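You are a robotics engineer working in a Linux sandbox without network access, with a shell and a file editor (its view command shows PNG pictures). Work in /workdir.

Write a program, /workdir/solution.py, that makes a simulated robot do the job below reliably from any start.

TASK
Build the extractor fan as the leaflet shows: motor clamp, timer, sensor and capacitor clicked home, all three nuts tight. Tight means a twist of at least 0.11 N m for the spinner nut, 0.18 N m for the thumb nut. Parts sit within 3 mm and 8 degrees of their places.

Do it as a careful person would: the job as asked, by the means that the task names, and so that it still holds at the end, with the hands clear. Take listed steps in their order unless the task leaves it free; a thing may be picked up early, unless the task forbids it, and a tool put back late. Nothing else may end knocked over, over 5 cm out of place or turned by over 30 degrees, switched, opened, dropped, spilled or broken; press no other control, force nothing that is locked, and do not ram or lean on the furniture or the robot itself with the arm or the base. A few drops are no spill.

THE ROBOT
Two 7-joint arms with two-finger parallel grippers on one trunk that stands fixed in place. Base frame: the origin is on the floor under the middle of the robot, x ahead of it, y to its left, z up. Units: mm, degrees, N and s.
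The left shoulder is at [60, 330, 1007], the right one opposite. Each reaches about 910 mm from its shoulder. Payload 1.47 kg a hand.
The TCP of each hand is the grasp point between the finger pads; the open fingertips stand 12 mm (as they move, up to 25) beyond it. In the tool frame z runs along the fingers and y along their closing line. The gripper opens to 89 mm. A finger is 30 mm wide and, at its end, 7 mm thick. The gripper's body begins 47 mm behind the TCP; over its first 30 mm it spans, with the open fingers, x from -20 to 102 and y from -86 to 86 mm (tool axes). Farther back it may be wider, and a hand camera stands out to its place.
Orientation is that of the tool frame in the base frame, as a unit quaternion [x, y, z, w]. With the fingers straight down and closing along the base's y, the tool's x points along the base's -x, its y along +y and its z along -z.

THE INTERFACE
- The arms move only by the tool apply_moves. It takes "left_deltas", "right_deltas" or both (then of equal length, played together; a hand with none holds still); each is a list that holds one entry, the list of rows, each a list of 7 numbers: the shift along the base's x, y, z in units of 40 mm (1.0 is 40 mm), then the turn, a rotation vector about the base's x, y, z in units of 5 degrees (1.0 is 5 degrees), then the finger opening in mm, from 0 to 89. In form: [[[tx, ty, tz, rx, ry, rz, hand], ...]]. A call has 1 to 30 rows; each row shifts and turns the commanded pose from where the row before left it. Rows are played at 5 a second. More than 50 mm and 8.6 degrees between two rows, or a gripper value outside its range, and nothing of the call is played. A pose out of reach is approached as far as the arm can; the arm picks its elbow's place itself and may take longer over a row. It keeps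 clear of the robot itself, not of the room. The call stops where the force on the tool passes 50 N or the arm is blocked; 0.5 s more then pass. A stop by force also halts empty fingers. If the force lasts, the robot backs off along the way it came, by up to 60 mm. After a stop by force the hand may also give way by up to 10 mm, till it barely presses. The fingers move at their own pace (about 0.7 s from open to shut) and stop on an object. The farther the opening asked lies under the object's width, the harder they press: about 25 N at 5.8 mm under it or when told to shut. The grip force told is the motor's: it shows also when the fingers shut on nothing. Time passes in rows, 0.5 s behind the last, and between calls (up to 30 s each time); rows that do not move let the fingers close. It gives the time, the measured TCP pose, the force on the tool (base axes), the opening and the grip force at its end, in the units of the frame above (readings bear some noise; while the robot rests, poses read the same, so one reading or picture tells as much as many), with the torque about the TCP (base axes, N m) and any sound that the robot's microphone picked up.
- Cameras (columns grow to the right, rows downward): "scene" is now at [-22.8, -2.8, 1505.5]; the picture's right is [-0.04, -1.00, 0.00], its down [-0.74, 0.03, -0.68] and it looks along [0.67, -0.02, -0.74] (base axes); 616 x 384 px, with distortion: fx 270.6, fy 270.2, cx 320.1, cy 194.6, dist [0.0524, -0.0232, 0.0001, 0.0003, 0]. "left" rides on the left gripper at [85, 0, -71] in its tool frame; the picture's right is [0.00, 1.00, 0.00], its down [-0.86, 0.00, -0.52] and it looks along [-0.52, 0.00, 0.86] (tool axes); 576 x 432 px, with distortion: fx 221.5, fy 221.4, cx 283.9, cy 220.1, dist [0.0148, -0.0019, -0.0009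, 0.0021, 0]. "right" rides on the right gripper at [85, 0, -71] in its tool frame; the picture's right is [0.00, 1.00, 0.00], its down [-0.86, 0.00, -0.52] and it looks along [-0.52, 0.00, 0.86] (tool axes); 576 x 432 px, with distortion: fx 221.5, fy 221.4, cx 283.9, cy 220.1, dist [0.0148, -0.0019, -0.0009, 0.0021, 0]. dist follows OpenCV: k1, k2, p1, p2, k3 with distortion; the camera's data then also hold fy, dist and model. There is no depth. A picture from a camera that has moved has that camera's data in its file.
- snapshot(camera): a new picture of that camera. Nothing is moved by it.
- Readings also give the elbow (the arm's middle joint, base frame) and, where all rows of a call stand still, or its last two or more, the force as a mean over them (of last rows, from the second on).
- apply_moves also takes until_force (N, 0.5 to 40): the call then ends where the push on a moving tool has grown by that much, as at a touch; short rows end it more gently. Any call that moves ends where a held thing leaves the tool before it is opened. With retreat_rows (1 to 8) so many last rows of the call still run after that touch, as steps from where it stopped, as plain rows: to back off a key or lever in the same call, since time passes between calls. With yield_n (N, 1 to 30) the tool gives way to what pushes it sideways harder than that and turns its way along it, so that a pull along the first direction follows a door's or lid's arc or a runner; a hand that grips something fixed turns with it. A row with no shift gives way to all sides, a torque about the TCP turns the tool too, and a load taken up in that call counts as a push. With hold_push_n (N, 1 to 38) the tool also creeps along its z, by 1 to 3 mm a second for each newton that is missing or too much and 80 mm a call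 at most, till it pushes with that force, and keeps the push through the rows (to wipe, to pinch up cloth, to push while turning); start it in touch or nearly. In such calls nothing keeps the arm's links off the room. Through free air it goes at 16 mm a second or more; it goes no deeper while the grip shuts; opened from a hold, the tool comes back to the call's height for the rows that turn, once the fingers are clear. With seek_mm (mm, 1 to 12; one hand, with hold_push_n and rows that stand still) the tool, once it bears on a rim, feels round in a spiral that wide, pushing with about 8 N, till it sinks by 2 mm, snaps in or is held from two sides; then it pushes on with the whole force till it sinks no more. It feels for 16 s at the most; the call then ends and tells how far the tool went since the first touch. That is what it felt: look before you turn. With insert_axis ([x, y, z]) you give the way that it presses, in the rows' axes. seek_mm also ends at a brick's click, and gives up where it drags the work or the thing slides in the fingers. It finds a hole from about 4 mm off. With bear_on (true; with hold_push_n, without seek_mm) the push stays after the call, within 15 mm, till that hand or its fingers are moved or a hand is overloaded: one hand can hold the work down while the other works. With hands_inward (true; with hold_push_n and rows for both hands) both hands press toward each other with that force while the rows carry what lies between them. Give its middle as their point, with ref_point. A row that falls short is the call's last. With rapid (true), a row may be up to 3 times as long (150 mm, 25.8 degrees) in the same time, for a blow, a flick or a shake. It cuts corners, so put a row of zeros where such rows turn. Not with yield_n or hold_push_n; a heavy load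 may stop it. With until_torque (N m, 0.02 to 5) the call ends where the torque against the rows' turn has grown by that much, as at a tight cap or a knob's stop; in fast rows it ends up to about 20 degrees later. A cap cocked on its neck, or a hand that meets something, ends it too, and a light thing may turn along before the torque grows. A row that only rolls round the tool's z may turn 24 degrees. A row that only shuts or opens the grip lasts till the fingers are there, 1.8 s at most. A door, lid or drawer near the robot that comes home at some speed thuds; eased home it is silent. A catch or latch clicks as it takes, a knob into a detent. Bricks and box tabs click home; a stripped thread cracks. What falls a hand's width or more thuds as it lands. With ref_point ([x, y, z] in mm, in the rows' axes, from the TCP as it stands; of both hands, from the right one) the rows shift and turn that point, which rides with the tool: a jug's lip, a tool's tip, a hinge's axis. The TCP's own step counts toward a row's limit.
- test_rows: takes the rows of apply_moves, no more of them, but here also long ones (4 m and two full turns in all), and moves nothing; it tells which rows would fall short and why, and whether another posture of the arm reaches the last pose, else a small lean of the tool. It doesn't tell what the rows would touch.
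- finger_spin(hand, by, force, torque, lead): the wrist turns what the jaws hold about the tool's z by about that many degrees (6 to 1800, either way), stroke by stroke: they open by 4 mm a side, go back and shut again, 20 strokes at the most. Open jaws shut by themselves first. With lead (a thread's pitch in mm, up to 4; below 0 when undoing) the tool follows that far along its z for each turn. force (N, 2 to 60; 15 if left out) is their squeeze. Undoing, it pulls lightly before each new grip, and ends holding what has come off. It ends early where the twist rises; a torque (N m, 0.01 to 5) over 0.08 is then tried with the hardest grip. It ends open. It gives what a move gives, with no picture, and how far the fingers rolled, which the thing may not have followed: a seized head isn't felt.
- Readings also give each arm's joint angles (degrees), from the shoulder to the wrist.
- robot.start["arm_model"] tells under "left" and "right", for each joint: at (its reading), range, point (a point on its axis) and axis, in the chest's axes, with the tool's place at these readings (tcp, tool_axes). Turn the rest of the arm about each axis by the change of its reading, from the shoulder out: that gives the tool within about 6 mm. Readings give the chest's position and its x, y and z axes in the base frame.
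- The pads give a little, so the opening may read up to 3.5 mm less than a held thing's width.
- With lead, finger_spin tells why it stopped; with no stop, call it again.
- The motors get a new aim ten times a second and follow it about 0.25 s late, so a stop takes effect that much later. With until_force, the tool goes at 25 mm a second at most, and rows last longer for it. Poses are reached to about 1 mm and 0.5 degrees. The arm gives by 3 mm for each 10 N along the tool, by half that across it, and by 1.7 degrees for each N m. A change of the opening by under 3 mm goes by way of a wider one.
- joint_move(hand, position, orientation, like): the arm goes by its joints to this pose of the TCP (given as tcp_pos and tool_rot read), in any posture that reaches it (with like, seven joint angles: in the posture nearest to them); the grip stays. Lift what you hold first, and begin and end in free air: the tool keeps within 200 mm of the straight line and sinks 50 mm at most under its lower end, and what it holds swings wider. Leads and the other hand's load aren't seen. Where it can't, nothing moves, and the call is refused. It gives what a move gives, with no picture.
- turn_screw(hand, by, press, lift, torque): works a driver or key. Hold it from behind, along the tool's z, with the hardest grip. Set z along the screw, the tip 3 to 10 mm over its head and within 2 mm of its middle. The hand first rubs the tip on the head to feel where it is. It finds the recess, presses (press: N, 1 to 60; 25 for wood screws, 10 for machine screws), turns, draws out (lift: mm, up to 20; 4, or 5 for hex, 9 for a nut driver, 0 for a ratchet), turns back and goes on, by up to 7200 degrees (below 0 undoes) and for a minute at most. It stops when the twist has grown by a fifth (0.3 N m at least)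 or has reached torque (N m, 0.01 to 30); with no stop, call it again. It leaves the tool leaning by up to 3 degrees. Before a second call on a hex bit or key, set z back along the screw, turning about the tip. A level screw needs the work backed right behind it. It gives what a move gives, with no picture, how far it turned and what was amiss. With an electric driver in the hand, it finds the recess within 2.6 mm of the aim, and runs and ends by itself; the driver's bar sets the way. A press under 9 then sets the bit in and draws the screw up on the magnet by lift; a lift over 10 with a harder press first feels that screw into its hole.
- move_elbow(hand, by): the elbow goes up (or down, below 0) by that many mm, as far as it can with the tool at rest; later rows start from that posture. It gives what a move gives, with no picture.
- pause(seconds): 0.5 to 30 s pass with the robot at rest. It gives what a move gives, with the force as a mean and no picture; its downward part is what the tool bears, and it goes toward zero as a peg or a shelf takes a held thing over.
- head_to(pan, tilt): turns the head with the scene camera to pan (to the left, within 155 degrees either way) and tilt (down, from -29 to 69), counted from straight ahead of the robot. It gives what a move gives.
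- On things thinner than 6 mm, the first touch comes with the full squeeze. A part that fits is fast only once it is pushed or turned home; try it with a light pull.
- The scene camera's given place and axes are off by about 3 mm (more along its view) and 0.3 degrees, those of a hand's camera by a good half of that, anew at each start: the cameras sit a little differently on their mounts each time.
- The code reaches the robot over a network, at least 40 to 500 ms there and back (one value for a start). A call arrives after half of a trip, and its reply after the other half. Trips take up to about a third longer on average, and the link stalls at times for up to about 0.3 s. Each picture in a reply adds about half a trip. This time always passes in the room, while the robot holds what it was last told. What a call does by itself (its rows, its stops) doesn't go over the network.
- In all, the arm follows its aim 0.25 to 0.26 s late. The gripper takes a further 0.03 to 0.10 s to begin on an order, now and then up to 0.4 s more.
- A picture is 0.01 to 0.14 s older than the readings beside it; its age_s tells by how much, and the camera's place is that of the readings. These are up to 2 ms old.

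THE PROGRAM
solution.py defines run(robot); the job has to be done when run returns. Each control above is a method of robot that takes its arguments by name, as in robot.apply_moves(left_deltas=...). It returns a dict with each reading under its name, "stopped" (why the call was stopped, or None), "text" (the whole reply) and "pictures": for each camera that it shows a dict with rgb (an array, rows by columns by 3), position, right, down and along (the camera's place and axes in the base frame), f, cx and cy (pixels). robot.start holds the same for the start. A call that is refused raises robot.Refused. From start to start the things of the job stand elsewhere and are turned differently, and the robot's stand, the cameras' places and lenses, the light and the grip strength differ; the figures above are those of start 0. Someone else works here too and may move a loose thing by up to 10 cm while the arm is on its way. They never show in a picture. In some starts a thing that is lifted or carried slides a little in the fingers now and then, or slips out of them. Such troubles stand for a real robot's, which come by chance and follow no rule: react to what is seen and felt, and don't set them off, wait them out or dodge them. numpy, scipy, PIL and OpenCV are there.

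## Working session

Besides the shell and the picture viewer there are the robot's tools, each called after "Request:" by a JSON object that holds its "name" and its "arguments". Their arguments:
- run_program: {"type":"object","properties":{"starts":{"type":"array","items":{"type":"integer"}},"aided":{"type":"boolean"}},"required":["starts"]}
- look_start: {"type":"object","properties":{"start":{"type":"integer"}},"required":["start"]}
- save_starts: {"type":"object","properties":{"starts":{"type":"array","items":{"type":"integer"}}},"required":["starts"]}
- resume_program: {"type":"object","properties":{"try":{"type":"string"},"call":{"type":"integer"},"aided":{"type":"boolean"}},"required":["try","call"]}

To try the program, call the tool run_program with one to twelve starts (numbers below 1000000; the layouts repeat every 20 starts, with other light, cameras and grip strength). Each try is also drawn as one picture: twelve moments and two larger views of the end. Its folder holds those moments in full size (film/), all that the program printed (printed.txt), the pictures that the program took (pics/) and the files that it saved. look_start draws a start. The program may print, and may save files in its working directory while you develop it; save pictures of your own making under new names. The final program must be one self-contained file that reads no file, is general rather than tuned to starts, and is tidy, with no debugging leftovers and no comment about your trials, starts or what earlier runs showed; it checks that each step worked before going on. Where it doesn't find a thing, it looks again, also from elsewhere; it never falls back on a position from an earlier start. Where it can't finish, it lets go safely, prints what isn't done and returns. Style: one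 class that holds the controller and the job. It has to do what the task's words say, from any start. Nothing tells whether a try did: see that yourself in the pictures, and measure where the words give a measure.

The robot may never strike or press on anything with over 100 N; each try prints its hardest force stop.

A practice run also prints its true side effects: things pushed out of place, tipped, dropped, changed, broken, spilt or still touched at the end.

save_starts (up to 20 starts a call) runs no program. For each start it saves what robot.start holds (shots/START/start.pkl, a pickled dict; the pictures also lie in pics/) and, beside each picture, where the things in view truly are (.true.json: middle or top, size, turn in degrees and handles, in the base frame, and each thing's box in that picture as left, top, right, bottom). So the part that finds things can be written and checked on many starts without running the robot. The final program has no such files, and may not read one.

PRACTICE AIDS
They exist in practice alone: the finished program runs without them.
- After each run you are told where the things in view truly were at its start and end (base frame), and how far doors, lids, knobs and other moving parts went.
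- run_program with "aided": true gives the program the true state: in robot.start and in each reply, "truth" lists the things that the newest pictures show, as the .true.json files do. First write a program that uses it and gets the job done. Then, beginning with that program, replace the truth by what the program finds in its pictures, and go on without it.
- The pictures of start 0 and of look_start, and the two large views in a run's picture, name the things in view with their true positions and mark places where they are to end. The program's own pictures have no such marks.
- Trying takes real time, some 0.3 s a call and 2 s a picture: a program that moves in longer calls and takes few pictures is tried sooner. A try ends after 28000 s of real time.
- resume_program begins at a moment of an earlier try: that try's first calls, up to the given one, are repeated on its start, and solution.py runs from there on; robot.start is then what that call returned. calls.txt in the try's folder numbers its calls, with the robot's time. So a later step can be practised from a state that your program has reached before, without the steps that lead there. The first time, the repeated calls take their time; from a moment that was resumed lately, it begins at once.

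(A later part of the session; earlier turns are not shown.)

```bash
cd /workdir/dev; cat src/3_vision.py; cat hooks.py mk.sh exp5.py t11.py st.sh
```

```text
# ---------------------------------------------------------------- pictures

CELL = 2.5
MAP_X, MAP_Y = np.arange(250, 1150, CELL), np.arange(-900, 900, CELL)


def camera_pose(picture):
    frame = pose(picture["position"])
    frame[:3, :3] = Rotation.from_matrix(np.c_[picture["right"], picture["down"], picture["along"]]).as_matrix()
    return frame


def pixels(view, points):
    """Where points show in a view; those far out of its field go off the picture."""
    local, lens = carried(inv(view.camera), points), view.lens
    x, y = np.moveaxis(np.clip(local[..., :2] / np.maximum(local[..., 2:], 1), -2, 2), -1, 0)
    k1, k2, p1, p2, k3 = lens["dist"]
    r = x * x + y * y
    gain = 1 + np.polyval((k3, k2, k1, 0), np.minimum(r, 3))
    return np.stack([lens["f"] * (x * gain + 2 * p1 * x * y + p2 * (r + 2 * x * x)) + lens["cx"],
                     lens["fy"] * (y * gain + 2 * p2 * x * y + p1 * (r + 2 * y * y)) + lens["cy"]], -1)


def sampled(image, spots, method=cv2.INTER_LINEAR):
    """The image at a table of pixel positions, and zero off the picture."""
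    return cv2.remap(image, spots.astype(np.float32), None, method)


def make_view(picture, camera, hands):
    """A picture ready for use; `hands` holds the pose and the blocks of each hand that may show."""
    image = cv2.GaussianBlur(picture["rgb"].astype(np.float32), (0, 0), 0.6)
    view = SimpleNamespace(lens=picture, camera=camera, eye=camera[:3, 3], image=image, map=None)
    clear = np.ones(image.shape[:2], np.uint8)
    for tool, blocks in hands:
        if norm(tool[:3, 3] - view.eye) < 130:
            clear[int(picture["cy"] + 0.7 * picture["fy"]):] = 0
        for low, high in blocks:
            points = carried(tool, np.array(list(product(*zip(low, high)))))
            if carried(inv(camera), points)[:, 2].min() > 10:
                cv2.fillConvexPoly(clear, cv2.convexHull(pixels(view, points).round().astype(np.int32)), 0)
    view.clear = cv2.erode(clear, np.ones((7, 7), np.uint8), borderValue=0)
    return view


def tints(colours, table):
    """Colours as two hues and a brightness, all zero for the table's own colour."""
    ratio = np.log((colours + 4) / (table + 4))
    tint = np.stack([3 * (ratio[..., 0] - ratio[..., 1]), 3 * (ratio[..., 2] - ratio[..., 1]), ratio.mean(-1)], -1)
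    return (tint / np.sqrt(1 + (tint * tint).sum(-1, keepdims=True) / 2)).astype(np.float32)


def map_points(height, rows=slice(None), columns=slice(None)):
    x, y = np.meshgrid(MAP_X[rows], MAP_Y[columns], indexing="ij")
    return np.stack([x, y, np.full_like(x, height)], -1)


def lay_on_table(view, height):
    """Gives the view its map: the tints that it shows on the table's plane, and where it sees it."""
    spots = pixels(view, map_points(height))
    blur = max(0.3, 0.4 * CELL * view.lens["f"] / (view.eye[2] - height))
    colours = sampled(cv2.GaussianBlur(view.image, (0, 0), blur), spots)
    view.seen = sampled(view.clear, spots, cv2.INTER_NEAREST) > 0
    hue = tints(colours, TABLE)
    greenish = view.seen & (abs(hue[..., 0] + hue[..., 1]) < 0.55) & (norm(hue, axis=2) < 0.75)
    view.table = np.median(colours[greenish], 0) if greenish.sum() > 200 else TABLE
    view.map = tints(colours, view.table)
    view.bare = view.seen & (norm(view.map[..., :2], axis=2) < 0.25) & (abs(view.map[..., 2]) < 0.33)


def table_outline(views):
    """The map's cells that lie on the table top."""
    bare = np.any([view.bare for view in views], 0) & np.all([view.bare | ~view.seen for view in views], 0)
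    top = cv2.morphologyEx(bare.astype(np.uint8), cv2.MORPH_OPEN, np.ones((15, 15)))
    if not top.any():
        raise RuntimeError("the table is not in sight")
    return cv2.fillConvexPoly(top, cv2.convexHull(cv2.findNonZero(top)), 1) > 0


def table_prism(cells, height):
    """A slab a little smaller than the table top."""
    hull = cv2.convexHull(cv2.findNonZero(cv2.erode(cells.astype(np.uint8), np.ones((13, 13)))), clockwise=True)
    columns, rows = cv2.approxPolyDP(hull, 2, True)[:, 0].T
    return Prism(tuple(TABLE), np.c_[MAP_X[rows], MAP_Y[columns]], height - 1, height)


def shadow_window(prisms, eye, height, margin):
    """The rows and columns of the map that prisms cover for an eye."""
    points = np.vstack([corners(prism) for prism in prisms])
    share = (eye[2] - height) / np.maximum(eye[2] - points[:, 2:], 0.4 * (eye[2] - height))
    cells = (eye[:2] + (points[:, :2] - eye[:2]) * share - (MAP_X[0], MAP_Y[0])) / CELL
    low, high = (np.clip(ends, 0, (len(MAP_X), len(MAP_Y))).astype(int)
                 for ends in (cells.min(0) - margin, cells.max(0) + margin + 1))
    return slice(low[0], high[0]), slice(low[1], high[1])


def surfaces(prisms, eye, rays):
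    """The colours that rays meet, and the light on them: sides get less than tops."""
    _, index, on_end = cast(prisms, eye, rays)
    colours = np.array([prism.colour for prism in prisms] + [TABLE])[index]
    return colours, np.where((index >= 0) & ~on_end, 0.7, 1)[:, None]


def drawn(prisms, eye, height, window):
    """The tints that prisms would give in a window of the map, and which cells they cover."""
    points = map_points(height, *window)
    colours = np.multiply(*surfaces(prisms, eye, points.reshape(-1, 3) - eye)).reshape(points.shape)
    return tints(cv2.GaussianBlur(colours, (0, 0), 0.7), TABLE), (colours != TABLE).any(2)


def covered(prisms, view, height):
    """The cells of the map that prisms cover in a view, with a border."""
    cells, window = np.zeros(view.seen.shape, np.uint8), shadow_window(prisms, view.eye, height, 1)
    if cells[window].size:
        cells[window] = drawn(prisms, view.eye, height, window)[1]
    return cv2.dilate(cells, np.ones((5, 5))) > 0


def share_seen(prisms, view, usable, height):
    cells = covered(prisms, view, height)
    return (cells & usable).sum() / max(1, cells.sum())


def likeness(prisms, views, free, height, reach):
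    """How like the maps the prisms look, from 0 to 1, when shifted by up to `reach` cells."""
    def slid(image, patch):
        return cv2.matchTemplate(image.astype(np.float32), patch.astype(np.float32), cv2.TM_CCORR)

    alike, total, full = np.zeros((2 * reach + 1,) * 2), 1e-6, 0
    border = 3 + int(np.ptp(corners(prisms[0]), axis=0).max() / 30)
    for view, usable in zip(views, free):
        window = rows, columns = shadow_window(prisms, view.eye, height, border + 1)
        if not usable[window].any():
            continue
        patch, body = drawn(prisms, view.eye, height, window)
        near = cv2.dilate(body.astype(np.uint8), np.ones((2 * border + 1,) * 2))
        around = rows.start - reach, rows.stop + reach, columns.start - reach, columns.stop + reach
        seen = cut(usable, *around)
        shown, energy = cut(view.map, *around) * seen[..., None], (patch * patch).sum(2)
        weight = 1 / norm(view.eye - prisms[0].at[:3, 3])
        alike = alike + weight * 2 * slid(shown, patch)
        total = total + weight * (slid((shown * shown).sum(2), near) + slid(seen, energy))
        full = max(full, weight * 2 * energy.sum())
    return alike / np.maximum(total, 0.6 * full)


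def cut(image, top, bottom, left, right):
    """A window of an image, filled with zeros where it lies beyond it."""
    window = np.zeros((bottom - top, right - left, *image.shape[2:]), image.dtype)
    inner = image[max(top, 0):bottom, max(left, 0):right]
    window[max(-top, 0):, max(-left, 0):][:inner.shape[0], :inner.shape[1]] = inner
    return window


def likely_places(kind, views, free, height, count):
    """The places where the maps have the most of a thing's main colours."""
    wanted = tints(0.85 * np.array([prism.colour for prism in kind.prisms[:2]]), TABLE)
    alike, seen = 0, 0.3
    for view, usable in zip(views, free):
        match = 2 * view.map @ wanted.T / ((view.map ** 2).sum(2, keepdims=True) + (wanted ** 2).sum(1))
        alike, seen = alike + np.maximum(match.max(2), 0) ** 2 * usable, seen + usable
    size = min(kind.radius, 100) / CELL
    score, places = cv2.GaussianBlur(alike / seen, (0, 0), 0.6 * size), []
    for _ in range(count):
        row, column = np.unravel_index(score.argmax(), score.shape)
        places.append((MAP_X[row], MAP_Y[column], height))
        cv2.circle(score, (int(column), int(row)), int(size + 10), -1, -1)
    return places


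def best_match(prisms, guesses, views, free, height, reach):
    """The best likeness, and its pose, near any of the guessed poses."""
    best = (-1, None)
    for guess in guesses:
        score = likeness(placed(prisms, guess), views, free, height, reach)
        row, column = np.unravel_index(score.argmax(), score.shape)
        if score[row, column] > best[0]:
            best = score[row, column], pose(((row - reach) * CELL, (column - reach) * CELL, 0)) @ guess
    return best


def detect(prisms, kind, views, free, height, places):
    """The best likeness of a thing, and its pose, in any turn near any of the places."""
    step = 15 if kind.radius > 40 else 22.5
    yaws = np.arange(0, kind.period, step) - kind.period // 2 // step * step
    guesses = [pose(place, yaw) for place in places for yaw in yaws]
    score, found = best_match(prisms, guesses, views, free, height, int((30 + kind.radius / 3) / CELL))
    for spread in (step, step / 2, step / 4, step / 8):
        turns = (0,) if kind.period == ROUND else (0, -spread, spread)
        score, found = best_match(prisms, [found @ pose(yaw=yaw) for yaw in turns], views, free, height, 8)
    return score, found


def edge_normals(view, lines):
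    """Where points on edges show, and the picture's directions across those edges."""
    spots = pixels(view, lines[:, :3])
    ways = pixels(view, lines[:, :3] + 0.1 * lines[:, 3:6]) - spots
    return spots, ways[:, ::-1] * (-1, 1) / (norm(ways, axis=1)[:, None] + 1e-12)


def visible_edges(view, prisms, others):
    """The points where prisms should stand out in a view, with the change of colour across them."""
    spacing = 2.5 * norm(view.eye - prisms[0].at[:3, 3]) / view.lens["f"]
    lines = np.vstack([contour(prism, view.eye, spacing) for prism in prisms])
    lines = lines[sampled(view.clear, pixels(view, lines[None, :, :3]), cv2.INTER_NEAREST)[0] > 0]
    scene, rays = prisms + others, lines[:, :3] - view.eye
    lines = lines[cast(scene, view.eye, rays)[0] > 1 - 0.4 / norm(rays, axis=1)]
    rays = lines[:, :3] - view.eye
    aside = np.cross(rays, lines[:, 3:])
    aside *= 0.8 / view.lens["f"] * norm(rays, axis=1)[:, None] / (norm(aside, axis=1)[:, None] + 1e-12)
    ahead, behind = (surfaces(scene, view.eye, rays + way * aside) for way in (1, -1))
    change = np.multiply(*ahead) - np.multiply(*behind)
    # Creases count only on the matt white plastic; on the glossy parts highlights shift them.
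    keep = (abs(change) > 10).any(1) & ((ahead[0] != behind[0]).any(1) | (ahead[0] == WHITE).all(1))
    return np.c_[lines, aside][keep], change[keep]


def edge_offsets(view, spots, normals, change, radius):
    """How far along the normals the picture's edges lie, and how strong they are."""
    steps = np.arange(-radius - 1, radius + 1.01, 0.25)
    line, aside = spots[:, None] + steps[:, None] * normals[:, None], normals[:, None, ::-1] * (1, -1)
    profile = sum(sampled(view.image, line + shift * aside, cv2.INTER_CUBIC) for shift in (-0.7, 0, 0.7)) / 3
    slope, steps = profile[:, 4:] - profile[:, :-4], steps[2:-2]
    signed = (slope * (change / norm(change, axis=1)[:, None])[:, None]).sum(2)
    slope = np.where(abs(change.mean(1))[:, None] > 25, signed, norm(slope, axis=2))
    before, here, after = slope[:, :-2], slope[:, 1:-1], slope[:, 2:]
    merit = np.where((here >= before) & (here > after), here * np.exp(-(steps[1:-1] / radius) ** 2), 0)
    best = np.arange(len(spots)), merit.argmax(1)
    bend = np.minimum(before[best] - 2 * here[best] + after[best], -1e-6)
    offsets = steps[1:-1][best[1]] + 0.25 * np.clip(0.5 * (before[best] - after[best]) / bend, -1, 1)
    return offsets, np.where(merit[best] > 0, here[best], 0)


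def align(views, edges, frame, spread, radii):
    """The motion that lays edges on those in the views, and the share of them that agree.

    edges(view, motion) gives points, directions and ways across, with the change of colour that
    way. spread tells how uncertain the shifts and turns are, in the axes of the frame.
    """
    def motion(amounts):
        return frame @ pose(amounts[:3], turn=amounts[3:]) @ inv(frame)

    spread, amounts, agreement = np.array(spread, float), np.zeros(6), 0
    for radius in radii:
        now, rows = motion(amounts), []
        nudges = [motion(amounts + 0.01 * step) @ inv(now) for step in np.diag(spread)]
        for view in views:
            lines, change = edges(view, now)
            if len(lines):
                spots, normals = edge_normals(view, lines)
                normals *= np.sign(((pixels(view, lines[:, :3] + 0.1 * lines[:, 6:]) - spots) * normals).sum(1))[:, None]
                slopes = [((pixels(view, carried(nudge, lines[:, :3])) - spots) * normals).sum(1) / 0.01
                          for nudge in nudges]
                rows.append(np.column_stack([*slopes, *edge_offsets(view, spots, normals, change, radius)]))
        if sum(map(len, rows)) < 8:
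            return now, 0
        rows = np.vstack(rows)
        slopes, offsets, strength = rows[:, :6], rows[:, 6], rows[:, 7]
        weights = trust = np.clip((strength - 2) / 8, 0, 1)
        for _ in range(6):
            step = np.linalg.solve(slopes.T @ (slopes * weights[:, None]) + np.eye(6),
                                   slopes.T @ (offsets * weights) - amounts / np.maximum(spread, 1e-9))
            misfit = offsets - slopes @ step
            weights = trust / (1 + (4 * misfit / radius) ** 2)
        amounts += step * spread
        agreement = np.mean((abs(misfit) < 0.8) & (strength > 3))
    return motion(amounts), agreement


def gains(view, colours, scene, points):
    """How much better than the known scene each colour explains what shows at a table of points."""
    def misfit(colour):
        return np.min([((shown - tints(light * np.array(colour), TABLE)) ** 2).sum(2)
                       for light in (0.5, 0.7, 1, 1.3)], 0)

    spots = pixels(view, points)
    shown, clear = tints(sampled(view.image, spots), view.table), sampled(view.clear, spots, cv2.INTER_NEAREST)
    index = cast(scene, view.eye, points.reshape(-1, 3) - view.eye)[1].reshape(clear.shape)
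    known = misfit(np.array([prism.colour for prism in scene])[index])
    return np.array([clear * (index >= 0) * (known - other) / (known + other + 0.1) for other in map(misfit, colours)])


def stray_places(kind, views, scene, cells, floor):
    """The places over cells of the map, at any height, with the most of a part's colour unexplained."""
    rows, columns = (slice(found.min(), found.max() + 1, 2) for found in np.nonzero(cells))
    points = np.array([map_points(floor + height, rows, columns) for height in range(12, 110, 16)])
    votes = [sum(np.maximum(gains(view, [kind.prisms[0].colour], scene, layer)[0], -0.3) for view in views)
             for layer in points]
    score = np.array([cv2.GaussianBlur(vote, (0, 0), kind.radius / 4 / CELL) for vote in votes])
    score[:, ~cells[rows, columns]] = -np.inf
    while True:
        place = points[np.unravel_index(score.argmax(), score.shape)]
        score[norm((points - place)[..., :2], axis=3) < kind.radius + 40] = -np.inf
        yield place


def colour_support(kind, views, scene, place):
    """A function that tells how much a part, in a pose near a place, helps to explain the views."""
    def support(frame):
        prisms, total = placed(kind.prisms, frame), 0
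        for eye, rays, limit, gain in clues:
            depth, index, _ = cast(prisms, eye, rays)
            front = np.flatnonzero(depth < limit)
            total += gain[index[front], front].sum()
        return total / area

    standing, clues, area = placed(kind.prisms, pose(place - middle_of(kind))), [], 1
    steps = np.linspace(-1, 1, 40) * (norm(np.vstack(list(map(corners, standing))) - place, axis=1).max() + 12)
    for view in views:
        points = place + steps[:, None] * view.camera[:3, 0] + steps[:, None, None] * view.camera[:3, 1]
        rays = points.reshape(-1, 3) - view.eye
        gain = gains(view, [prism.colour for prism in kind.prisms], scene, points)
        clues.append((view.eye, rays, cast(scene, view.eye, rays)[0], gain.reshape(len(gain), -1)))
        area += (cast(standing, view.eye, rays)[1] >= 0).sum()
    return support


def any_attitude(kind, support, place):
    """The pose near a place, in any attitude, that has the most support; upright is the likeliest."""
    def merit(frame):
        return support(frame @ centred) + (0.2 if kind.radius > FLAT else 0.02) * frame[2, 2]

    def improved(score, frame, size):
        for step in chance.normal(0, size, (10, 6)) * (chance.random((10, 6)) < 0.6):
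            other = pose(frame[:3, 3] + 6 * step[:3], turn=20 * step[3:]) @ pose(-frame[:3, 3]) @ frame
            score, frame = max((score, frame), (merit(other), other), key=lambda pair: pair[0])
        return score, frame

    centred, chance = pose(-middle_of(kind)), np.random.default_rng(0)
    frames = [pose(place, yaw) @ pose(turn=turn) for yaw in range(0, 360, 45)
              for turn in ((0, 0, 0), (90, 0, 0), (0, 90, 0), (180, 0, 0))]
    best = [(merit(frame), frame) for frame in frames]
    for count, size in ((32, 1), (20, 0.8), (12, 0.6), (8, 0.5), (6, 0.4), (4, 0.3), (3, 0.2), (2, 0.15), (2, 0.1)):
        best = sorted((improved(*pair, size) for pair in best[:count]), key=lambda pair: -pair[0])
    return best[0][1] @ centred


def mark_contrast(mark, views, scene, frame):
    """How well a part's mark shows where it would be in a pose; a little if it cannot be seen."""
    height, way, length, shade = mark
    stripes = carried(frame, np.array([[(x, y, height) for x in np.linspace(-length, length, 12)]
                                       for y in (0, -7.5, 7.5)]))
    contrasts = []
    for view in views:
        spots, ray = pixels(view, stripes), stripes.mean((0, 1)) - view.eye
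        if (-way * frame[:3, 2] @ ray > 0.35 * norm(ray) and cast(scene, view.eye, ray[None])[0] > 1
                and sampled(view.clear, spots, cv2.INTER_NEAREST).all()):
            middle, *flanks = shade * np.log(sampled(view.image, spots).mean((1, 2)) + 4)
            contrasts.append(middle - max(flanks))
    return np.clip(max(contrasts, default=0.08), 0, 0.25)




# ================= development only =================
import pickle, time, traceback, re
_L = open('log.txt', 'w')
_TN = {'fan housing': HOUSING, 'fan motor': 'motor', 'motor clamp': 'motor clamp', 'timer module': 'timer', 'humidity sensor': 'sensor', 'capacitor': 'capacitor', 'impeller': 'impeller', 'spinner nut': 'spinner nut', 'duct ring': 'duct ring', 'fan grille': 'grille', 'thumb nut': 'thumb nut', 'fan leaflet': LEAFLET}
_D = [0]
def _f(x):
    if isinstance(x, np.ndarray) and x.shape == (4, 4):
        z = x[:3, 2]
        return '<%.1f %.1f %.1f y%.1f t%.1f>' % (*x[:3, 3], heading(x), np.degrees(np.arccos(np.clip(z[2], -1, 1))))
    if isinstance(x, Plan): return 'Plan(%s %s w%g g%s -> %s)' % (x.name, x.hand, x.pinch.width, _f(x.grasp), _f(x.goal))
    if isinstance(x, (float, np.floating)): return '%.2f' % x
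    if isinstance(x, SimpleNamespace): return 'v%s' % getattr(x, 'n', '')
    if isinstance(x, Prism): return 'P'
    if isinstance(x, np.ndarray): return str(x.round(2).tolist()) if x.size < 8 else 'arr'
    if isinstance(x, (list, tuple)): return '[' + ' '.join(map(_f, x[:6])) + ']'
    return str(x)
def log(*a): print(' ' * _D[0] + ' '.join(map(_f, a)), file=_L, flush=True)
class Proxy:
    def __init__(s, r): s.r = r; s.start = r.start; s.Refused = r.Refused; s.n = 0; s.pic = None; s.truth = None
    def __getattr__(s, k):
        def call(**kw):
            s.n += 1; R = getattr(s.r, k)(**kw)
            if k == 'test_rows': log('test', len(list(kw.values())[0][0]), [str(b)[:110] for a, b in R.items() if 'short' in a]); return R
            if k == 'snapshot': s.pic = R['pictures'][kw['camera']]; s.truth = R.get('truth'); R.get('heard') and log('SNAPSHOT HEARD', R['heard']); return R
            h = kw.get('hand') or ('left' if 'left_deltas' in kw else 'right')
            x = {a: b for a, b in R.items() if not a.startswith(('left_', 'right_', 'chest', 'head', 'truth', 'text', 'pictures', 'left joints', 'right joints', 'stopped in')) and a != 't' and b is not None}
            log('.%d %s t%.0f %s n%s p%s F%s M%s o%s %s' % (s.n, k[:5], R['t'], h[0], len(kw.get(h + '_deltas', [[]])[0]), R[h + '_tcp_pos'], R[h + '_force'], R[h + '_moment'][2], str(R[h + '_opening']) + (' q%s' % [round(q) for q in R[h + '_joint angles']] if k != 'apply_moves' or len(kw[h + '_deltas'][0]) > 7 else ''), re.sub(r'stopped in row (\d+) \(\w+ hand\): the force on the tool changed by as much[^"]*', r'TOUCH \1', str(x))[:260] if x else ''))
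            return R
        return call
class Logged(FanBuilder):
    def keep(s, v, hand):
        v.n = s.robot.n; p = dict(s.robot.pic); p['rgb'] = cv2.imencode('.png', p['rgb'])[1]
        pickle.dump(dict(pic=p, hand=hand, camera=v.camera, tool=s.tool(hand) if hand in SHOULDERS else None, opening=s.readings.get(hand + '_opening'), loose=dict(s.loose), fitted=dict(s.fitted), in_hand=s.in_hand, held=s.held and (s.held.name, s.held.grasp), truth=s.robot.truth, table=None if s.table is None else np.packbits(s.table), stack=[f.name for f in traceback.extract_stack() if f.name in _W]), open('v%03d.pkl' % v.n, 'wb'))
    def look(s, hand):
        new = hand not in s.mount; v = super().look(hand); s.keep(v, hand)
        log('look', v, hand, 'bias', s.bias[hand][0], *(('mount', s.mount[hand][:3, 3] - CAMERA_MOUNT[:3, 3]) if new and hand in s.mount else ()))
        return v
    def measure(s, views, prisms, guess, spread, others, frame=None, *a, **kw):
        r = super().measure(views, prisms, guess, spread, others, frame, *a, **kw); F = guess if frame is None else frame
        if tuple(spread[:2]) != (0, 0): log('measure', ([n for n, k in KINDS.items() if k.prisms is prisms] + [HOUSING])[0], F[:3, :3].T @ (r[0] - guess)[:3, 3], F[:3, :3].T @ turn_between(guess, r[0]), r[1])
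        return r
    def review(s, views, focus=None):
        b = dict(s.loose); super().review(views, focus)
        for n in KINDS:
            if (n in b) != (n in s.loose) or n in b and norm((b[n] - s.loose[n])[:3, 3]) > 8: log('CHANGE', n, b.get(n), s.loose.get(n))
        for t in s.robot.truth or ():
            n = _TN[t['name']]; c = [(norm(f[:2, 3] - t['centre'][:2]), m) for m, f in s.loose.items() if m == n or n == 'thumb nut' and n in m]
            if c and min(c)[0] > 6 and t['foot_top_z'][0] < 743 or t['tilt'] > 3 and t['foot_top_z'][0] < 743: log('TRUTH differs', n, t['centre'], t['yaw'], t['tilt'])
    def check_hold(s, view):
        b = s.in_hand; super().check_hold(view); tr = [t for t in s.robot.truth or () if _TN[t['name']] in s.held.name and norm(np.subtract(t['centre'], s.tool(s.held.hand)[:3, 3])) < 75]
        log('hold', (s.in_hand - b)[2, 3], s.tool(s.held.hand) @ s.in_hand, [(t['centre'], t['yaw'], t['tilt'], t['foot_top_z']) for t in tr])
    def overviews(s):
        for views in super().overviews():
            pickle.dump(dict(pic={**views[0].lens, 'rgb': cv2.imencode('.png', views[0].lens['rgb'])[1]}, clear=views[0].clear, camera=views[0].camera), open('s%03d.pkl' % views[-1].n, 'wb'))
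            yield views
    def inspect(s, name, place, expected):
        t0 = time.process_time(); r = super().inspect(name, place, expected)
        log('INSPECT', name, r, s.robot.n, *((carried(s.loose[name], middle_of(PARTS[name])), tilt(s.loose[name])) if r else ()), 'true', sorted([(t['centre'], t['yaw'], t['tilt']) for t in s.robot.truth or () if _TN[t['name']] == name or _TN[t['name']] == name[-9:]], key=lambda t: norm(t[0] - place))[:1], 'cpu', time.process_time() - t0)
        return r
    def lower(s, hand, *a):
        r = super().lower(hand, *a)
        if s.in_hand is not None and HOUSING in s.loose and s.held.name in PARTS:
            e = inv(s.seat(s.held.name)) @ s.tool(hand) @ s.in_hand
            if norm(e[:2, 3]) < 20: log('LOW', s.held.name, e, r)
        return r
    def confirm(s, name, hand):
        r = super().confirm(name, hand)
        log('TRUTH', [(t['name'], t['centre'], t['yaw'], t['tilt'], t['foot_top_z']) for t in s.robot.truth or () if _TN[t['name']] in (HOUSING, name) or _TN[t['name']] == name[-9:]]); return r
_W = 'survey plan_to_seat plan_relay take set_down bring_housing_near insert click screw confirm fit hover find_level check_hold settle recover press relatch park retrieve seek inspect plan_righting'.split()
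def _wrap(k):
    f = getattr(Logged, k, None)
    if f is None: return
    def g(s, *a, **kw):
        quiet = k in ('settle', 'check_hold', 'hover', 'survey', 'recover', 'plan_to_seat', 'park', 'relatch')
        if not quiet: log('>' + k, *a)
        _D[0] += 1
        try: r = f(s, *a, **kw)
        except Exception as e:
            _D[0] -= 1; log('!' + k, repr(e)); raise
        _D[0] -= 1
        if k == 'settle': log('settled', (a[1] - s.tool(a[0]) @ a[2])[:3, 3], turn_between(s.tool(a[0]) @ a[2], a[1]))
        elif r is not None and not quiet: log('<' + k, r)
        return r
    setattr(Logged, k, g)
for _k in _W: _wrap(_k)
def run(robot):
    t0 = time.time(); b = Logged(Proxy(robot))
    try: b.build()
    except Stop: print('STOP')
    except Exception: print(traceback.format_exc()[-400:]); log(traceback.format_exc())
    log('END', b.done, 'real %.0f cpu %.0f' % (time.time() - t0, time.process_time()))

class Stop(BaseException): pass
_fails = [0]
_fit = Logged.fit
def _fit2(s, name):
    try: return _fit(s, name)
    except Exception as e:
        if not isinstance(e, RuntimeError): log(traceback.format_exc())
        _fails[0] += 1
        if _fails[0] >= MAXFAIL: raise Stop()
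        raise
Logged.fit = _fit2
MAXFAIL = 14
#!/bin/bash
cd /workdir/dev; cat src/[1-9]_*.py > ../solution.py
[ "$1" = final ] || cat hooks.py >> ../solution.py
python3 -m py_compile ../solution.py && wc -l ../solution.py


def _test(s, name):
    hand = min(s.away)
    s.grip(hand, 0); s.grip(hand, 0); m = []
    for i in range(5):
        s.command("apply_moves", **{hand + "_deltas": [[[0, 0, 0, 0, 0, -0.3, 0]]]}); m.append(s.readings[hand + '_moment'][2])
        if m[-1] > 0.25: break
    print(name, m, s.readings.get('heard')); s.grip(hand, 40)
def _build(s):
    for n in list(PARTS)[:7]:
        s.fitted[n] = pose(PARTS[n].seat) @ pose((0, 0, PARTS[n].thread), 0); s.done.append(n)
    s.opening['right'] = 40
    s.move('right', raised(s.tool('right'), 60))
    s.survey([LEAFLET, HOUSING])
    s.screw('spinner nut'); _test(s, 'spinner')
    print('pops', s.pops)
Logged.build = _build
from lv import *
import sys
np.set_printoptions(precision=1,suppress=True,linewidth=200)
def full(b,v,spread):
    name=b.held.name; tool=v.d['tool']; before=tool@b.in_hand; others=b.surroundings(tool[:3,3],200)
    frame=pose(carried(tool,np.array([0,0,10.])),heading(tool))
    f,a=b.measure([v],KINDS[name].prisms,before,spread,others,frame,radii=(6,4,3,2,1.5))
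    _,a0=b.measure([v],KINDS[name].prisms,before,(0,0,.01,0,0,0),others,frame,radii=(1.5,))
    return frame[:3,:3].T@(f-before)[:3,3],frame[:3,:3].T@turn_between(before,f),a0,a
for run in sys.argv[1:]:
    for n in allv(run):
        d=pickle.load(open(glob.glob(f'/workdir/runs/{run}*/v{n:03d}.pkl')[0],'rb'))
        if d['held'] and 'insert' in d['stack'] and 'hover' not in d['stack']:
            v=lv(run,n); b=state(v); name=b.held.name
            s,t,a0,a=full(b,v,(1.5,.15,2,1,4,2*(KINDS[name].period!=ROUND)))
            print(run[-3:],n,name,s,t,'%.2f %.2f'%(a0,a))
#!/bin/bash
for r in /workdir/runs/$1*; do f=$r/log.txt; echo "${r##*_start}: snap$(grep -o "'heard': '[^']*'" $f | grep -o snap | wc -l) pop$(grep -o "'heard': '[^']*'" $f | grep -o pop | wc -l) press$(grep -c '>press' $f) tight$(grep -c 'torque asked' $f) other[$(grep -o "'heard': '[^']*'" $f | grep -v "'snap'\|'pop'" | cut -d"'" -f4 | sort | uniq -c | tr -s ' ' | tr '\n' ' ')] feel$(grep -c LOW $f) Fmax$(grep -o 'F\[[^]]*\]' $f | tr -d 'F[],' | awk '{m=sqrt($1*$1+$2*$2+$3*$3); if(m>M)M=m} END{printf "%.0f",M}') $(grep -c 'out of reach' $f)short $(grep ^END $f | sed 's/.*real/real/')"; done
```

```bash
cd /workdir/dev; grep -n "def screw" -A42 src_bak3/4_builder.py; grep -A28 '>screw first' ../runs/022_start100/log.txt | cut -c1-330 | head -50
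```

```text
695:    def screw(self, name):
696-        """Turns a nut down its thread till it is tight."""
697-        kind, seat = PARTS[name], self.seat(name)
698-        hand = min(SHOULDERS, key=lambda hand: stretch(hand, seat @ grasp_pose(kind.pinches[0], 0, 0)))
699-        grasp = grasp_pose(kind.pinches[0], bearing(hand, seat[:3, 3]) + 180 - heading(seat), 0)
700-
701-        def goal(height):
702-            return raised(self.seat(name), height) @ grasp
703-
704-        if hand not in self.level:
705-            self.find_level(hand)
706-        self.hover(hand, pose(kind.seat), inv(grasp))
707-        height = self.fitted[name][2, 3] - kind.seat[2]
708-        self.opening[hand] = round(kind.pinches[0].width + 14)
709-        self.move(hand, goal(height + 22), 15)
710-        self.refine(HOUSING, [self.look(hand)], 2)
711-        self.move(hand, goal(height + 9), 5, until_force=5)
712-        self.settle(hand, goal(height + 2), np.eye(4))
713-        self.lower(hand, self.tool(hand)[2, 3] - goal(height)[2, 3], 5)
714-        for _ in range(7):
715-            self.command("finger_spin", hand=hand, by=1000, force=15, torque=kind.torque, lead=1.0)
716-            height = max(0, self.tool(hand)[2, 3] - goal(0)[2, 3])
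717-            self.fitted[name] = pose(np.add(kind.seat, (0, 0, height)))
718-            if "torque asked for" in str(self.readings["stopped"]):
719-                if height < kind.thread / 2:
720-                    self.fitted[name] = pose(kind.seat)
721-                    return
722-                self.command("finger_spin", hand=hand, by=-300, force=40, lead=-1.0)
723-            self.move(hand, goal(height), 5)
724-        raise RuntimeError(f"the {name} did not come tight")
725-
726-    def press(self, spots, opening):
727-        """Pushes a fingertip down on a part, at the handiest of the spots on it that can be reached."""
728-        housing = self.loose[HOUSING]
729-        obstacles = boxed(self.surroundings(housing[:3, 3], 300, HOUSING) + placed(KINDS[HOUSING].prisms, housing))
730-        fingers = [tool_pose((0, side * (opening + 7) / 2 * (opening > 0), fingertip(opening)), yaw)
731-                   for side in (1, -1) for yaw in (0, 180)]
732-        ways = [min((self.strain(hand, housing @ spot @ finger, opening, obstacles), hand, number)
733-                    for hand in SHOULDERS for number, finger in enumerate(fingers)) + (spot,) for spot in spots]
734-        for _, hand, number, spot in [way for way in ways if np.isfinite(way[0])]:
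735-            def goal(height):
736-                return raised(self.loose[HOUSING] @ spot @ fingers[number], height)
737-
 >screw first thumb nut
   .281 apply t701 r n3 p[731.2, -161.4, 883.4] F[0.3, 0.7, 0.0] M0.03 o88.4 
   look v282 right bias [0.6, -0.72, 0.54]
   measure fan housing [0.03, -0.13, 0.0] [0.0, 0.0, -0.07] 0.93
  .283 apply t703 r n2 p[730.6, -162.2, 875.6] F[-0.2, 0.4, 0.0] M-0.04 o39.6 
  look v284 right bias [0.54, -0.75, 0.87]
  measure fan housing [-0.02, -0.01, 0.0] [0.0, 0.0, 0.0] 0.90
  .285 apply t706 r n4 p[730.5, -161.6, 862.8] F[0.4, 0.0, -0.3] M0.01 o39.6 
   .286 apply t707 r n2 p[730.7, -162.5, 860.0] F[0.2, 0.2, -0.1] M-0.01 o39.6 
   .287 apply t708 r n2 p[730.4, -161.4, 859.4] F[0.2, -0.4, 0.5] M0.01 o39.6 
  settled [0.19, -0.38, -3.42] [0.31, 0.03, 0.02]
  .288 apply t709 r n2 p[730.4, -161.6, 852.8] F[0.2, 0.0, -0.6] M0.0 o39.6 
  .289 finge t770 r n0 p[731.8, -162.9, 851.5] F[-0.7, -0.2, 0.9] M-0.02 o39.6 q[20, 55, -12, 53, 10, 73, 96] {'fingers rolled': 1000.0, 'strokes': 7}
  .290 apply t774 r n14 p[730.4, -162.0, 851.8] F[-0.2, -0.2, 0.4] M0.01 o39.6 q[12, 53, 5, 57, -4, 70, 2] 
  .291 finge t835 r n0 p[731.7, -162.5, 848.4] F[1.0, 0.0, 0.5] M0.04 o39.3 q[21, 54, -12, 57, 10, 70, 97] {'fingers rolled': 1000.0, 'strokes': 7}
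  .292 apply t839 r n14 p[730.5, -161.0, 848.4] F[-0.4, -0.5, 0.0] M0.01 o39.3 q[11, 53, 5, 57, -4, 69, 2] 
  .293 finge t863 r n0 p[732.0, -162.5, 848.2] F[-0.4, 0.2, 0.2] M-0.03 o38.4 q[11, 54, 5, 56, -4, 70, 0] {'stopped': 'the twist at the wrist rose to the torque asked for', 'fingers rolled': 174.0, 'strokes': 4}
 .294 apply t864 r n3 p[732.0, -162.4, 883.5] F[0.5, -1.2, 1.0] M0.02 o39.8 
>fit second thumb nut
 >take Plan(second thumb nut right w26 g<0.0 -0.0 27.9 y180.0 t180.0> -> <630.9 -59.1 821.0 y29.1 t0.0>)
  .295 apply t867 r n6 p[592.1, -304.7, 882.3] F[0.7, -0.7, -0.2] M0.0 o88.9 
  look v296 right bias [0.76, -0.76, 1.18]
  measure second thumb nut [0.71, -1.22, 0.0] [0.0, 0.0, 0.0] 0.65
  .297 apply t869 r n5 p[593.1, -308.1, 790.9] F[0.6, 0.3, 0.3] M0.02 o44.6 
  .298 apply t871 r n6 p[592.9, -307.2, 768.1] F[-0.9, 0.2, -0.5] M0.01 o44.6 
  .299 apply t873 r n2 p[593.1, -307.0, 768.2] F[-0.1, -1.2, 0.2] M0.01 o25.8 
  look v300 right bias [0.59, -0.66, 0.9]
  measure fan housing [-0.37, -0.01, 0.0] [0.0, 0.0, 0.0] 0.45
 >insert Plan(second thumb nut right w26 g<0.0 -0.0 27.9 y180.0 t180.0> -> <630.9 -59.1 821.0 y29.1 t0.0>)
```

```bash
cd /workdir/dev; for s in 110 111 112 114; do echo == $s; grep -E 'NUT|>screw|finge|!screw' ../runs/030_start$s/log.txt | cut -c1-260; done
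```

```text
== 110
 !take RuntimeError('the fingers did not close on the spinner nut')
!fit RuntimeError('the fingers did not close on the spinner nut')
 >screw spinner nut
  NUT 6.16 [644.35, -53.63, 830.03]
  NUT 5.49 [643.74, -53.45, 829.36]
  NUT 4.67 [643.74, -53.31, 828.54]
  NUT 3.57 [643.95, -53.43, 827.44]
  NUT 2.65 [644.02, -53.33, 826.52]
  NUT 1.99 [643.77, -53.51, 825.86]
  NUT 0.93 [643.84, -53.34, 824.8]
  NUT 0.10 [643.84, -53.07, 823.98]
  .293 finge t632 r n0 p[645.4, -53.0, 823.6] F[-0.4, -0.1, 0.0] M0.03 o39.6 q[16, 44, 14, 78, -11, 59, 24] {'stopped': 'the twist at the wrist rose to the torque asked for', 'fingers rolled': 2.0, 'strokes': 2}
  NUT -0.15 True
 >screw first thumb nut
  NUT 6.44 [707.9, -86.95, 855.29]
  NUT 5.33 [707.98, -86.88, 854.19]
  NUT 4.51 [708.09, -86.67, 853.36]
  NUT 3.64 [708.05, -86.94, 852.5]
  NUT 2.87 [708.18, -86.76, 851.72]
  NUT 1.97 [708.19, -87.04, 850.82]
  NUT 1.20 [707.84, -86.96, 850.06]
  NUT 0.48 [708.18, -86.99, 849.34]
  .447 finge t970 r n0 p[709.7, -87.3, 848.7] F[0.2, -0.1, 0.2] M-0.01 o38.1 q[11, 56, 20, 54, -17, 72, 25] {'stopped': 'the twist at the wrist rose to the torque asked for', 'fingers rolled': 1.0, 'strokes': 2}
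  NUT 1.00 True
 >screw second thumb nut
  NUT 6.28 [581.67, -19.59, 855.13]
  NUT 5.37 [581.71, -19.61, 854.23]
  NUT 4.62 [581.44, -19.58, 853.47]
  NUT 3.68 [581.44, -19.55, 852.54]
  NUT 2.94 [581.53, -19.53, 851.8]
  NUT 2.06 [581.51, -19.72, 850.91]
  NUT 2.06 [581.29, -19.53, 850.91]
  NUT 1.37 [581.38, -19.72, 850.23]
  .550 finge t1200 r n0 p[581.6, -18.3, 848.5] F[-0.7, 0.1, -0.5] M0.0 o39.4 q[15, 35, 20, 90, -14, 57, 25] {'stopped': 'the twist at the wrist rose to the torque asked for', 'fingers rolled': 22.0, 'strokes': 2}
  NUT 0.36 True
== 111
 >screw spinner nut
  NUT 5.89 [663.21, -186.31, 829.76]
  NUT 5.13 [663.12, -186.15, 829.0]
  NUT 4.07 [662.86, -186.81, 827.95]
  NUT 3.27 [662.82, -186.67, 827.15]
  NUT 2.20 [662.74, -186.7, 826.07]
  NUT 1.25 [662.95, -186.76, 825.12]
  NUT 0.67 [662.77, -186.75, 824.55]
  NUT -0.29 [663.04, -186.69, 823.59]
  .230 finge t499 r n0 p[662.6, -185.8, 823.2] F[1.0, 0.3, -0.6] M-0.03 o39.5 q[8, 38, 6, 88, -5, 54, 3] {'stopped': 'the twist at the wrist rose to the torque asked for', 'fingers rolled': 1.0, 'strokes': 2}
  NUT -0.27 True
 >screw first thumb nut
  NUT 6.07 [595.02, -164.96, 854.92]
  NUT 5.28 [595.09, -165.12, 854.13]
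  NUT 4.37 [595.19, -164.94, 853.23]
  NUT 3.32 [595.11, -164.98, 852.18]
  NUT 2.51 [595.08, -164.9, 851.36]
  NUT 1.42 [595.04, -165.0, 850.27]
  NUT 0.88 [595.24, -164.84, 849.73]
  NUT 0.21 [594.94, -164.91, 849.06]
 !screw RuntimeError('the right arm was stopped: stopped (right hand): the held thing left the tool; the commanded pose is now the measured one')
 >screw first thumb nut
  NUT 0.51 [590.51, -166.11, 849.36]
  .397 finge t866 r n0 p[588.8, -163.9, 848.3] F[0.5, -1.1, -0.3] M0.03 o39.6 q[-2, 25, 22, 106, -12, 51, 28] {'stopped': 'the twist at the wrist rose to the torque asked for', 'fingers rolled': 2.0, 'strokes': 2}
  NUT -0.22 True
 >screw second thumb nut
  NUT 5.78 [726.05, -211.41, 854.63]
  NUT 4.97 [726.09, -211.16, 853.83]
  NUT 4.25 [726.23, -211.15, 853.1]
  NUT 3.32 [726.05, -211.34, 852.17]
  NUT 2.16 [726.41, -211.57, 851.02]
  NUT 1.41 [726.3, -211.58, 850.26]
  NUT 0.66 [726.16, -211.34, 849.51]
  NUT 0.11 [726.32, -211.66, 848.96]
 !screw RuntimeError('the right arm was stopped: stopped (right hand): the held thing left the tool; the commanded pose is now the measured one')
 >screw second thumb nut
  NUT 0.04 [730.26, -209.06, 848.89]
  .520 finge t1129 r n0 p[728.9, -209.3, 848.6] F[0.4, 0.0, 0.2] M0.04 o38.3 q[4, 50, 10, 62, -9, 68, 20] {'stopped': 'the twist at the wrist rose to the torque asked for', 'fingers rolled': 2.0, 'strokes': 2}
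  NUT 0.78 True
== 112
 >screw spinner nut
  NUT 5.79 [652.87, -136.91, 829.66]
  NUT 5.20 [653.43, -136.97, 829.07]
  NUT 3.95 [653.44, -137.2, 827.82]
  NUT 3.22 [653.7, -137.11, 827.09]
  NUT 2.15 [653.54, -137.27, 826.02]
  NUT 1.14 [653.53, -137.45, 825.01]
  NUT 0.34 [653.59, -137.4, 824.21]
  NUT -0.37 [653.39, -137.26, 823.51]
  .236 finge t487 r n0 p[654.6, -138.1, 822.1] F[0.2, 0.4, -0.9] M-0.01 o38.5 q[2, 40, 20, 86, -16, 56, 4] {'stopped': 'the twist at the wrist rose to the torque asked for', 'fingers rolled': 2.0, 'strokes': 2}
  NUT -0.34 True
 >screw first thumb nut
  NUT 5.98 [608.95, -194.96, 854.84]
  NUT 5.10 [609.21, -194.77, 853.95]
  NUT 4.37 [608.96, -194.96, 853.22]
  NUT 3.32 [609.04, -195.08, 852.17]
  NUT 2.39 [609.2, -195.16, 851.25]
  NUT 1.45 [609.23, -195.3, 850.3]
  NUT 0.59 [609.11, -195.2, 849.44]
  NUT 0.03 [609.14, -195.36, 848.88]
 !screw RuntimeError('the right arm was stopped: stopped (right hand): the held thing left the tool; the commanded pose is now the measured one')
 >screw first thumb nut
  NUT 0.35 [608.91, -201.96, 849.21]
 !screw RuntimeError('the right arm was stopped: stopped (right hand): the held thing left the tool; the commanded pose is now the measured one')
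 >screw first thumb nut
  NUT -0.18 [609.3, -207.14, 848.67]
  .403 finge t838 r n0 p[609.4, -208.7, 848.4] F[0.2, -0.1, 0.8] M0.01 o39.7 q[13, 25, -1, 104, 1, 51, 38] {'stopped': 'the twist at the wrist rose to the torque asked for', 'fingers rolled': 16.0, 'strokes': 2}
  NUT 0.06 True
 >screw second thumb nut
  NUT 5.65 [695.48, -93.09, 854.5]
  NUT 5.11 [695.22, -92.73, 853.96]
  NUT 4.09 [695.34, -93.23, 852.95]
  NUT 3.11 [695.58, -93.16, 851.96]
  NUT 2.39 [695.36, -93.12, 851.24]
  NUT 1.76 [695.34, -93.22, 850.62]
  NUT 1.53 [695.2, -93.11, 850.38]
  NUT 0.42 [695.45, -93.0, 849.28]
 !screw RuntimeError('the right arm was stopped: stopped (right hand): the held thing left the tool; the commanded pose is now the measured one')
 >screw second thumb nut
  NUT 0.67 [696.97, -89.3, 849.52]
 !screw RuntimeError('the right arm was stopped: stopped (right hand): the held thing left the tool; the commanded pose is now the measured one')
 >screw second thumb nut
  NUT 0.57 [695.27, -85.0, 849.42]
 !screw RuntimeError('the right arm was stopped: stopped (right hand): the held thing left the tool; the commanded pose is now the measured one')
 >screw second thumb nut
  NUT 0.66 [695.98, -79.33, 849.52]
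  .534 finge t1122 r n0 p[697.6, -80.1, 849.4] F[0.2, 0.3, 0.3] M0.03 o38.2 q[5, 55, 30, 59, -26, 72, 21] {'stopped': 'the twist at the wrist rose to the torque asked for', 'fingers rolled': 2.0, 'strokes': 2}
  NUT 0.63 True
== 114
 >screw spinner nut
  NUT 5.88 [660.01, -88.64, 829.75]
  NUT 5.20 [659.39, -88.12, 829.07]
  NUT 4.13 [659.4, -88.12, 828.01]
  NUT 3.06 [659.44, -88.27, 826.93]
  NUT 2.35 [659.36, -88.17, 826.22]
  NUT 1.57 [659.6, -88.06, 825.44]
  NUT 0.63 [659.84, -87.68, 824.51]
  NUT -0.31 [659.51, -88.23, 823.56]
  .241 finge t502 r n0 p[659.2, -87.0, 823.4] F[-0.5, 0.8, 0.4] M-0.02 o38.3 q[13, 44, 12, 79, -10, 59, 9] {'stopped': 'the twist at the wrist rose to the torque asked for', 'fingers rolled': 2.0, 'strokes': 2}
  NUT -0.10 True
 >screw first thumb nut
  NUT 5.75 [716.59, -133.48, 854.61]
  NUT 4.98 [716.58, -133.57, 853.83]
  NUT 4.25 [716.69, -133.47, 853.11]
  NUT 3.23 [716.64, -133.65, 852.08]
  NUT 2.50 [716.94, -133.62, 851.35]
  NUT 1.70 [716.7, -133.7, 850.56]
  NUT 0.90 [716.74, -133.58, 849.75]
  NUT 0.09 [716.8, -133.65, 848.95]
 !screw RuntimeError('the right arm was stopped: stopped (right hand): the held thing left the tool; the commanded pose is now the measured one')
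 >screw first thumb nut
  NUT 0.37 [728.03, -130.0, 849.23]
  .388 finge t811 r n0 p[728.0, -129.7, 847.9] F[-0.1, 0.3, 0.8] M-0.04 o38.4 q[16, 56, 1, 53, -1, 72, 23] {'stopped': 'the twist at the wrist rose to the torque asked for', 'fingers rolled': 2.0, 'strokes': 2}
  NUT 0.46 True
 >screw second thumb nut
  NUT 6.09 [612.65, -43.77, 854.94]
  NUT 5.26 [612.35, -43.58, 854.11]
  NUT 4.25 [612.33, -43.64, 853.1]
  NUT 3.36 [611.92, -44.2, 852.21]
  NUT 2.58 [612.13, -44.17, 851.44]
  NUT 1.88 [612.07, -44.05, 850.73]
  NUT 0.77 [612.21, -44.24, 849.62]
  NUT 0.52 [611.85, -44.08, 849.37]
 !screw RuntimeError('the right arm was stopped: stopped (right hand): the held thing left the tool; the commanded pose is now the measured one')
 >screw second thumb nut
  NUT 0.60 [600.86, -39.06, 849.45]
  .502 finge t1059 r n0 p[601.2, -36.0, 848.3] F[0.6, -0.5, -0.1] M0.0 o38.9 q[20, 35, 10, 88, -7, 57, 20] {'stopped': 'the twist at the wrist rose to the torque asked for', 'fingers rolled': 1.0, 'strokes': 2}
  NUT 0.14 True
```

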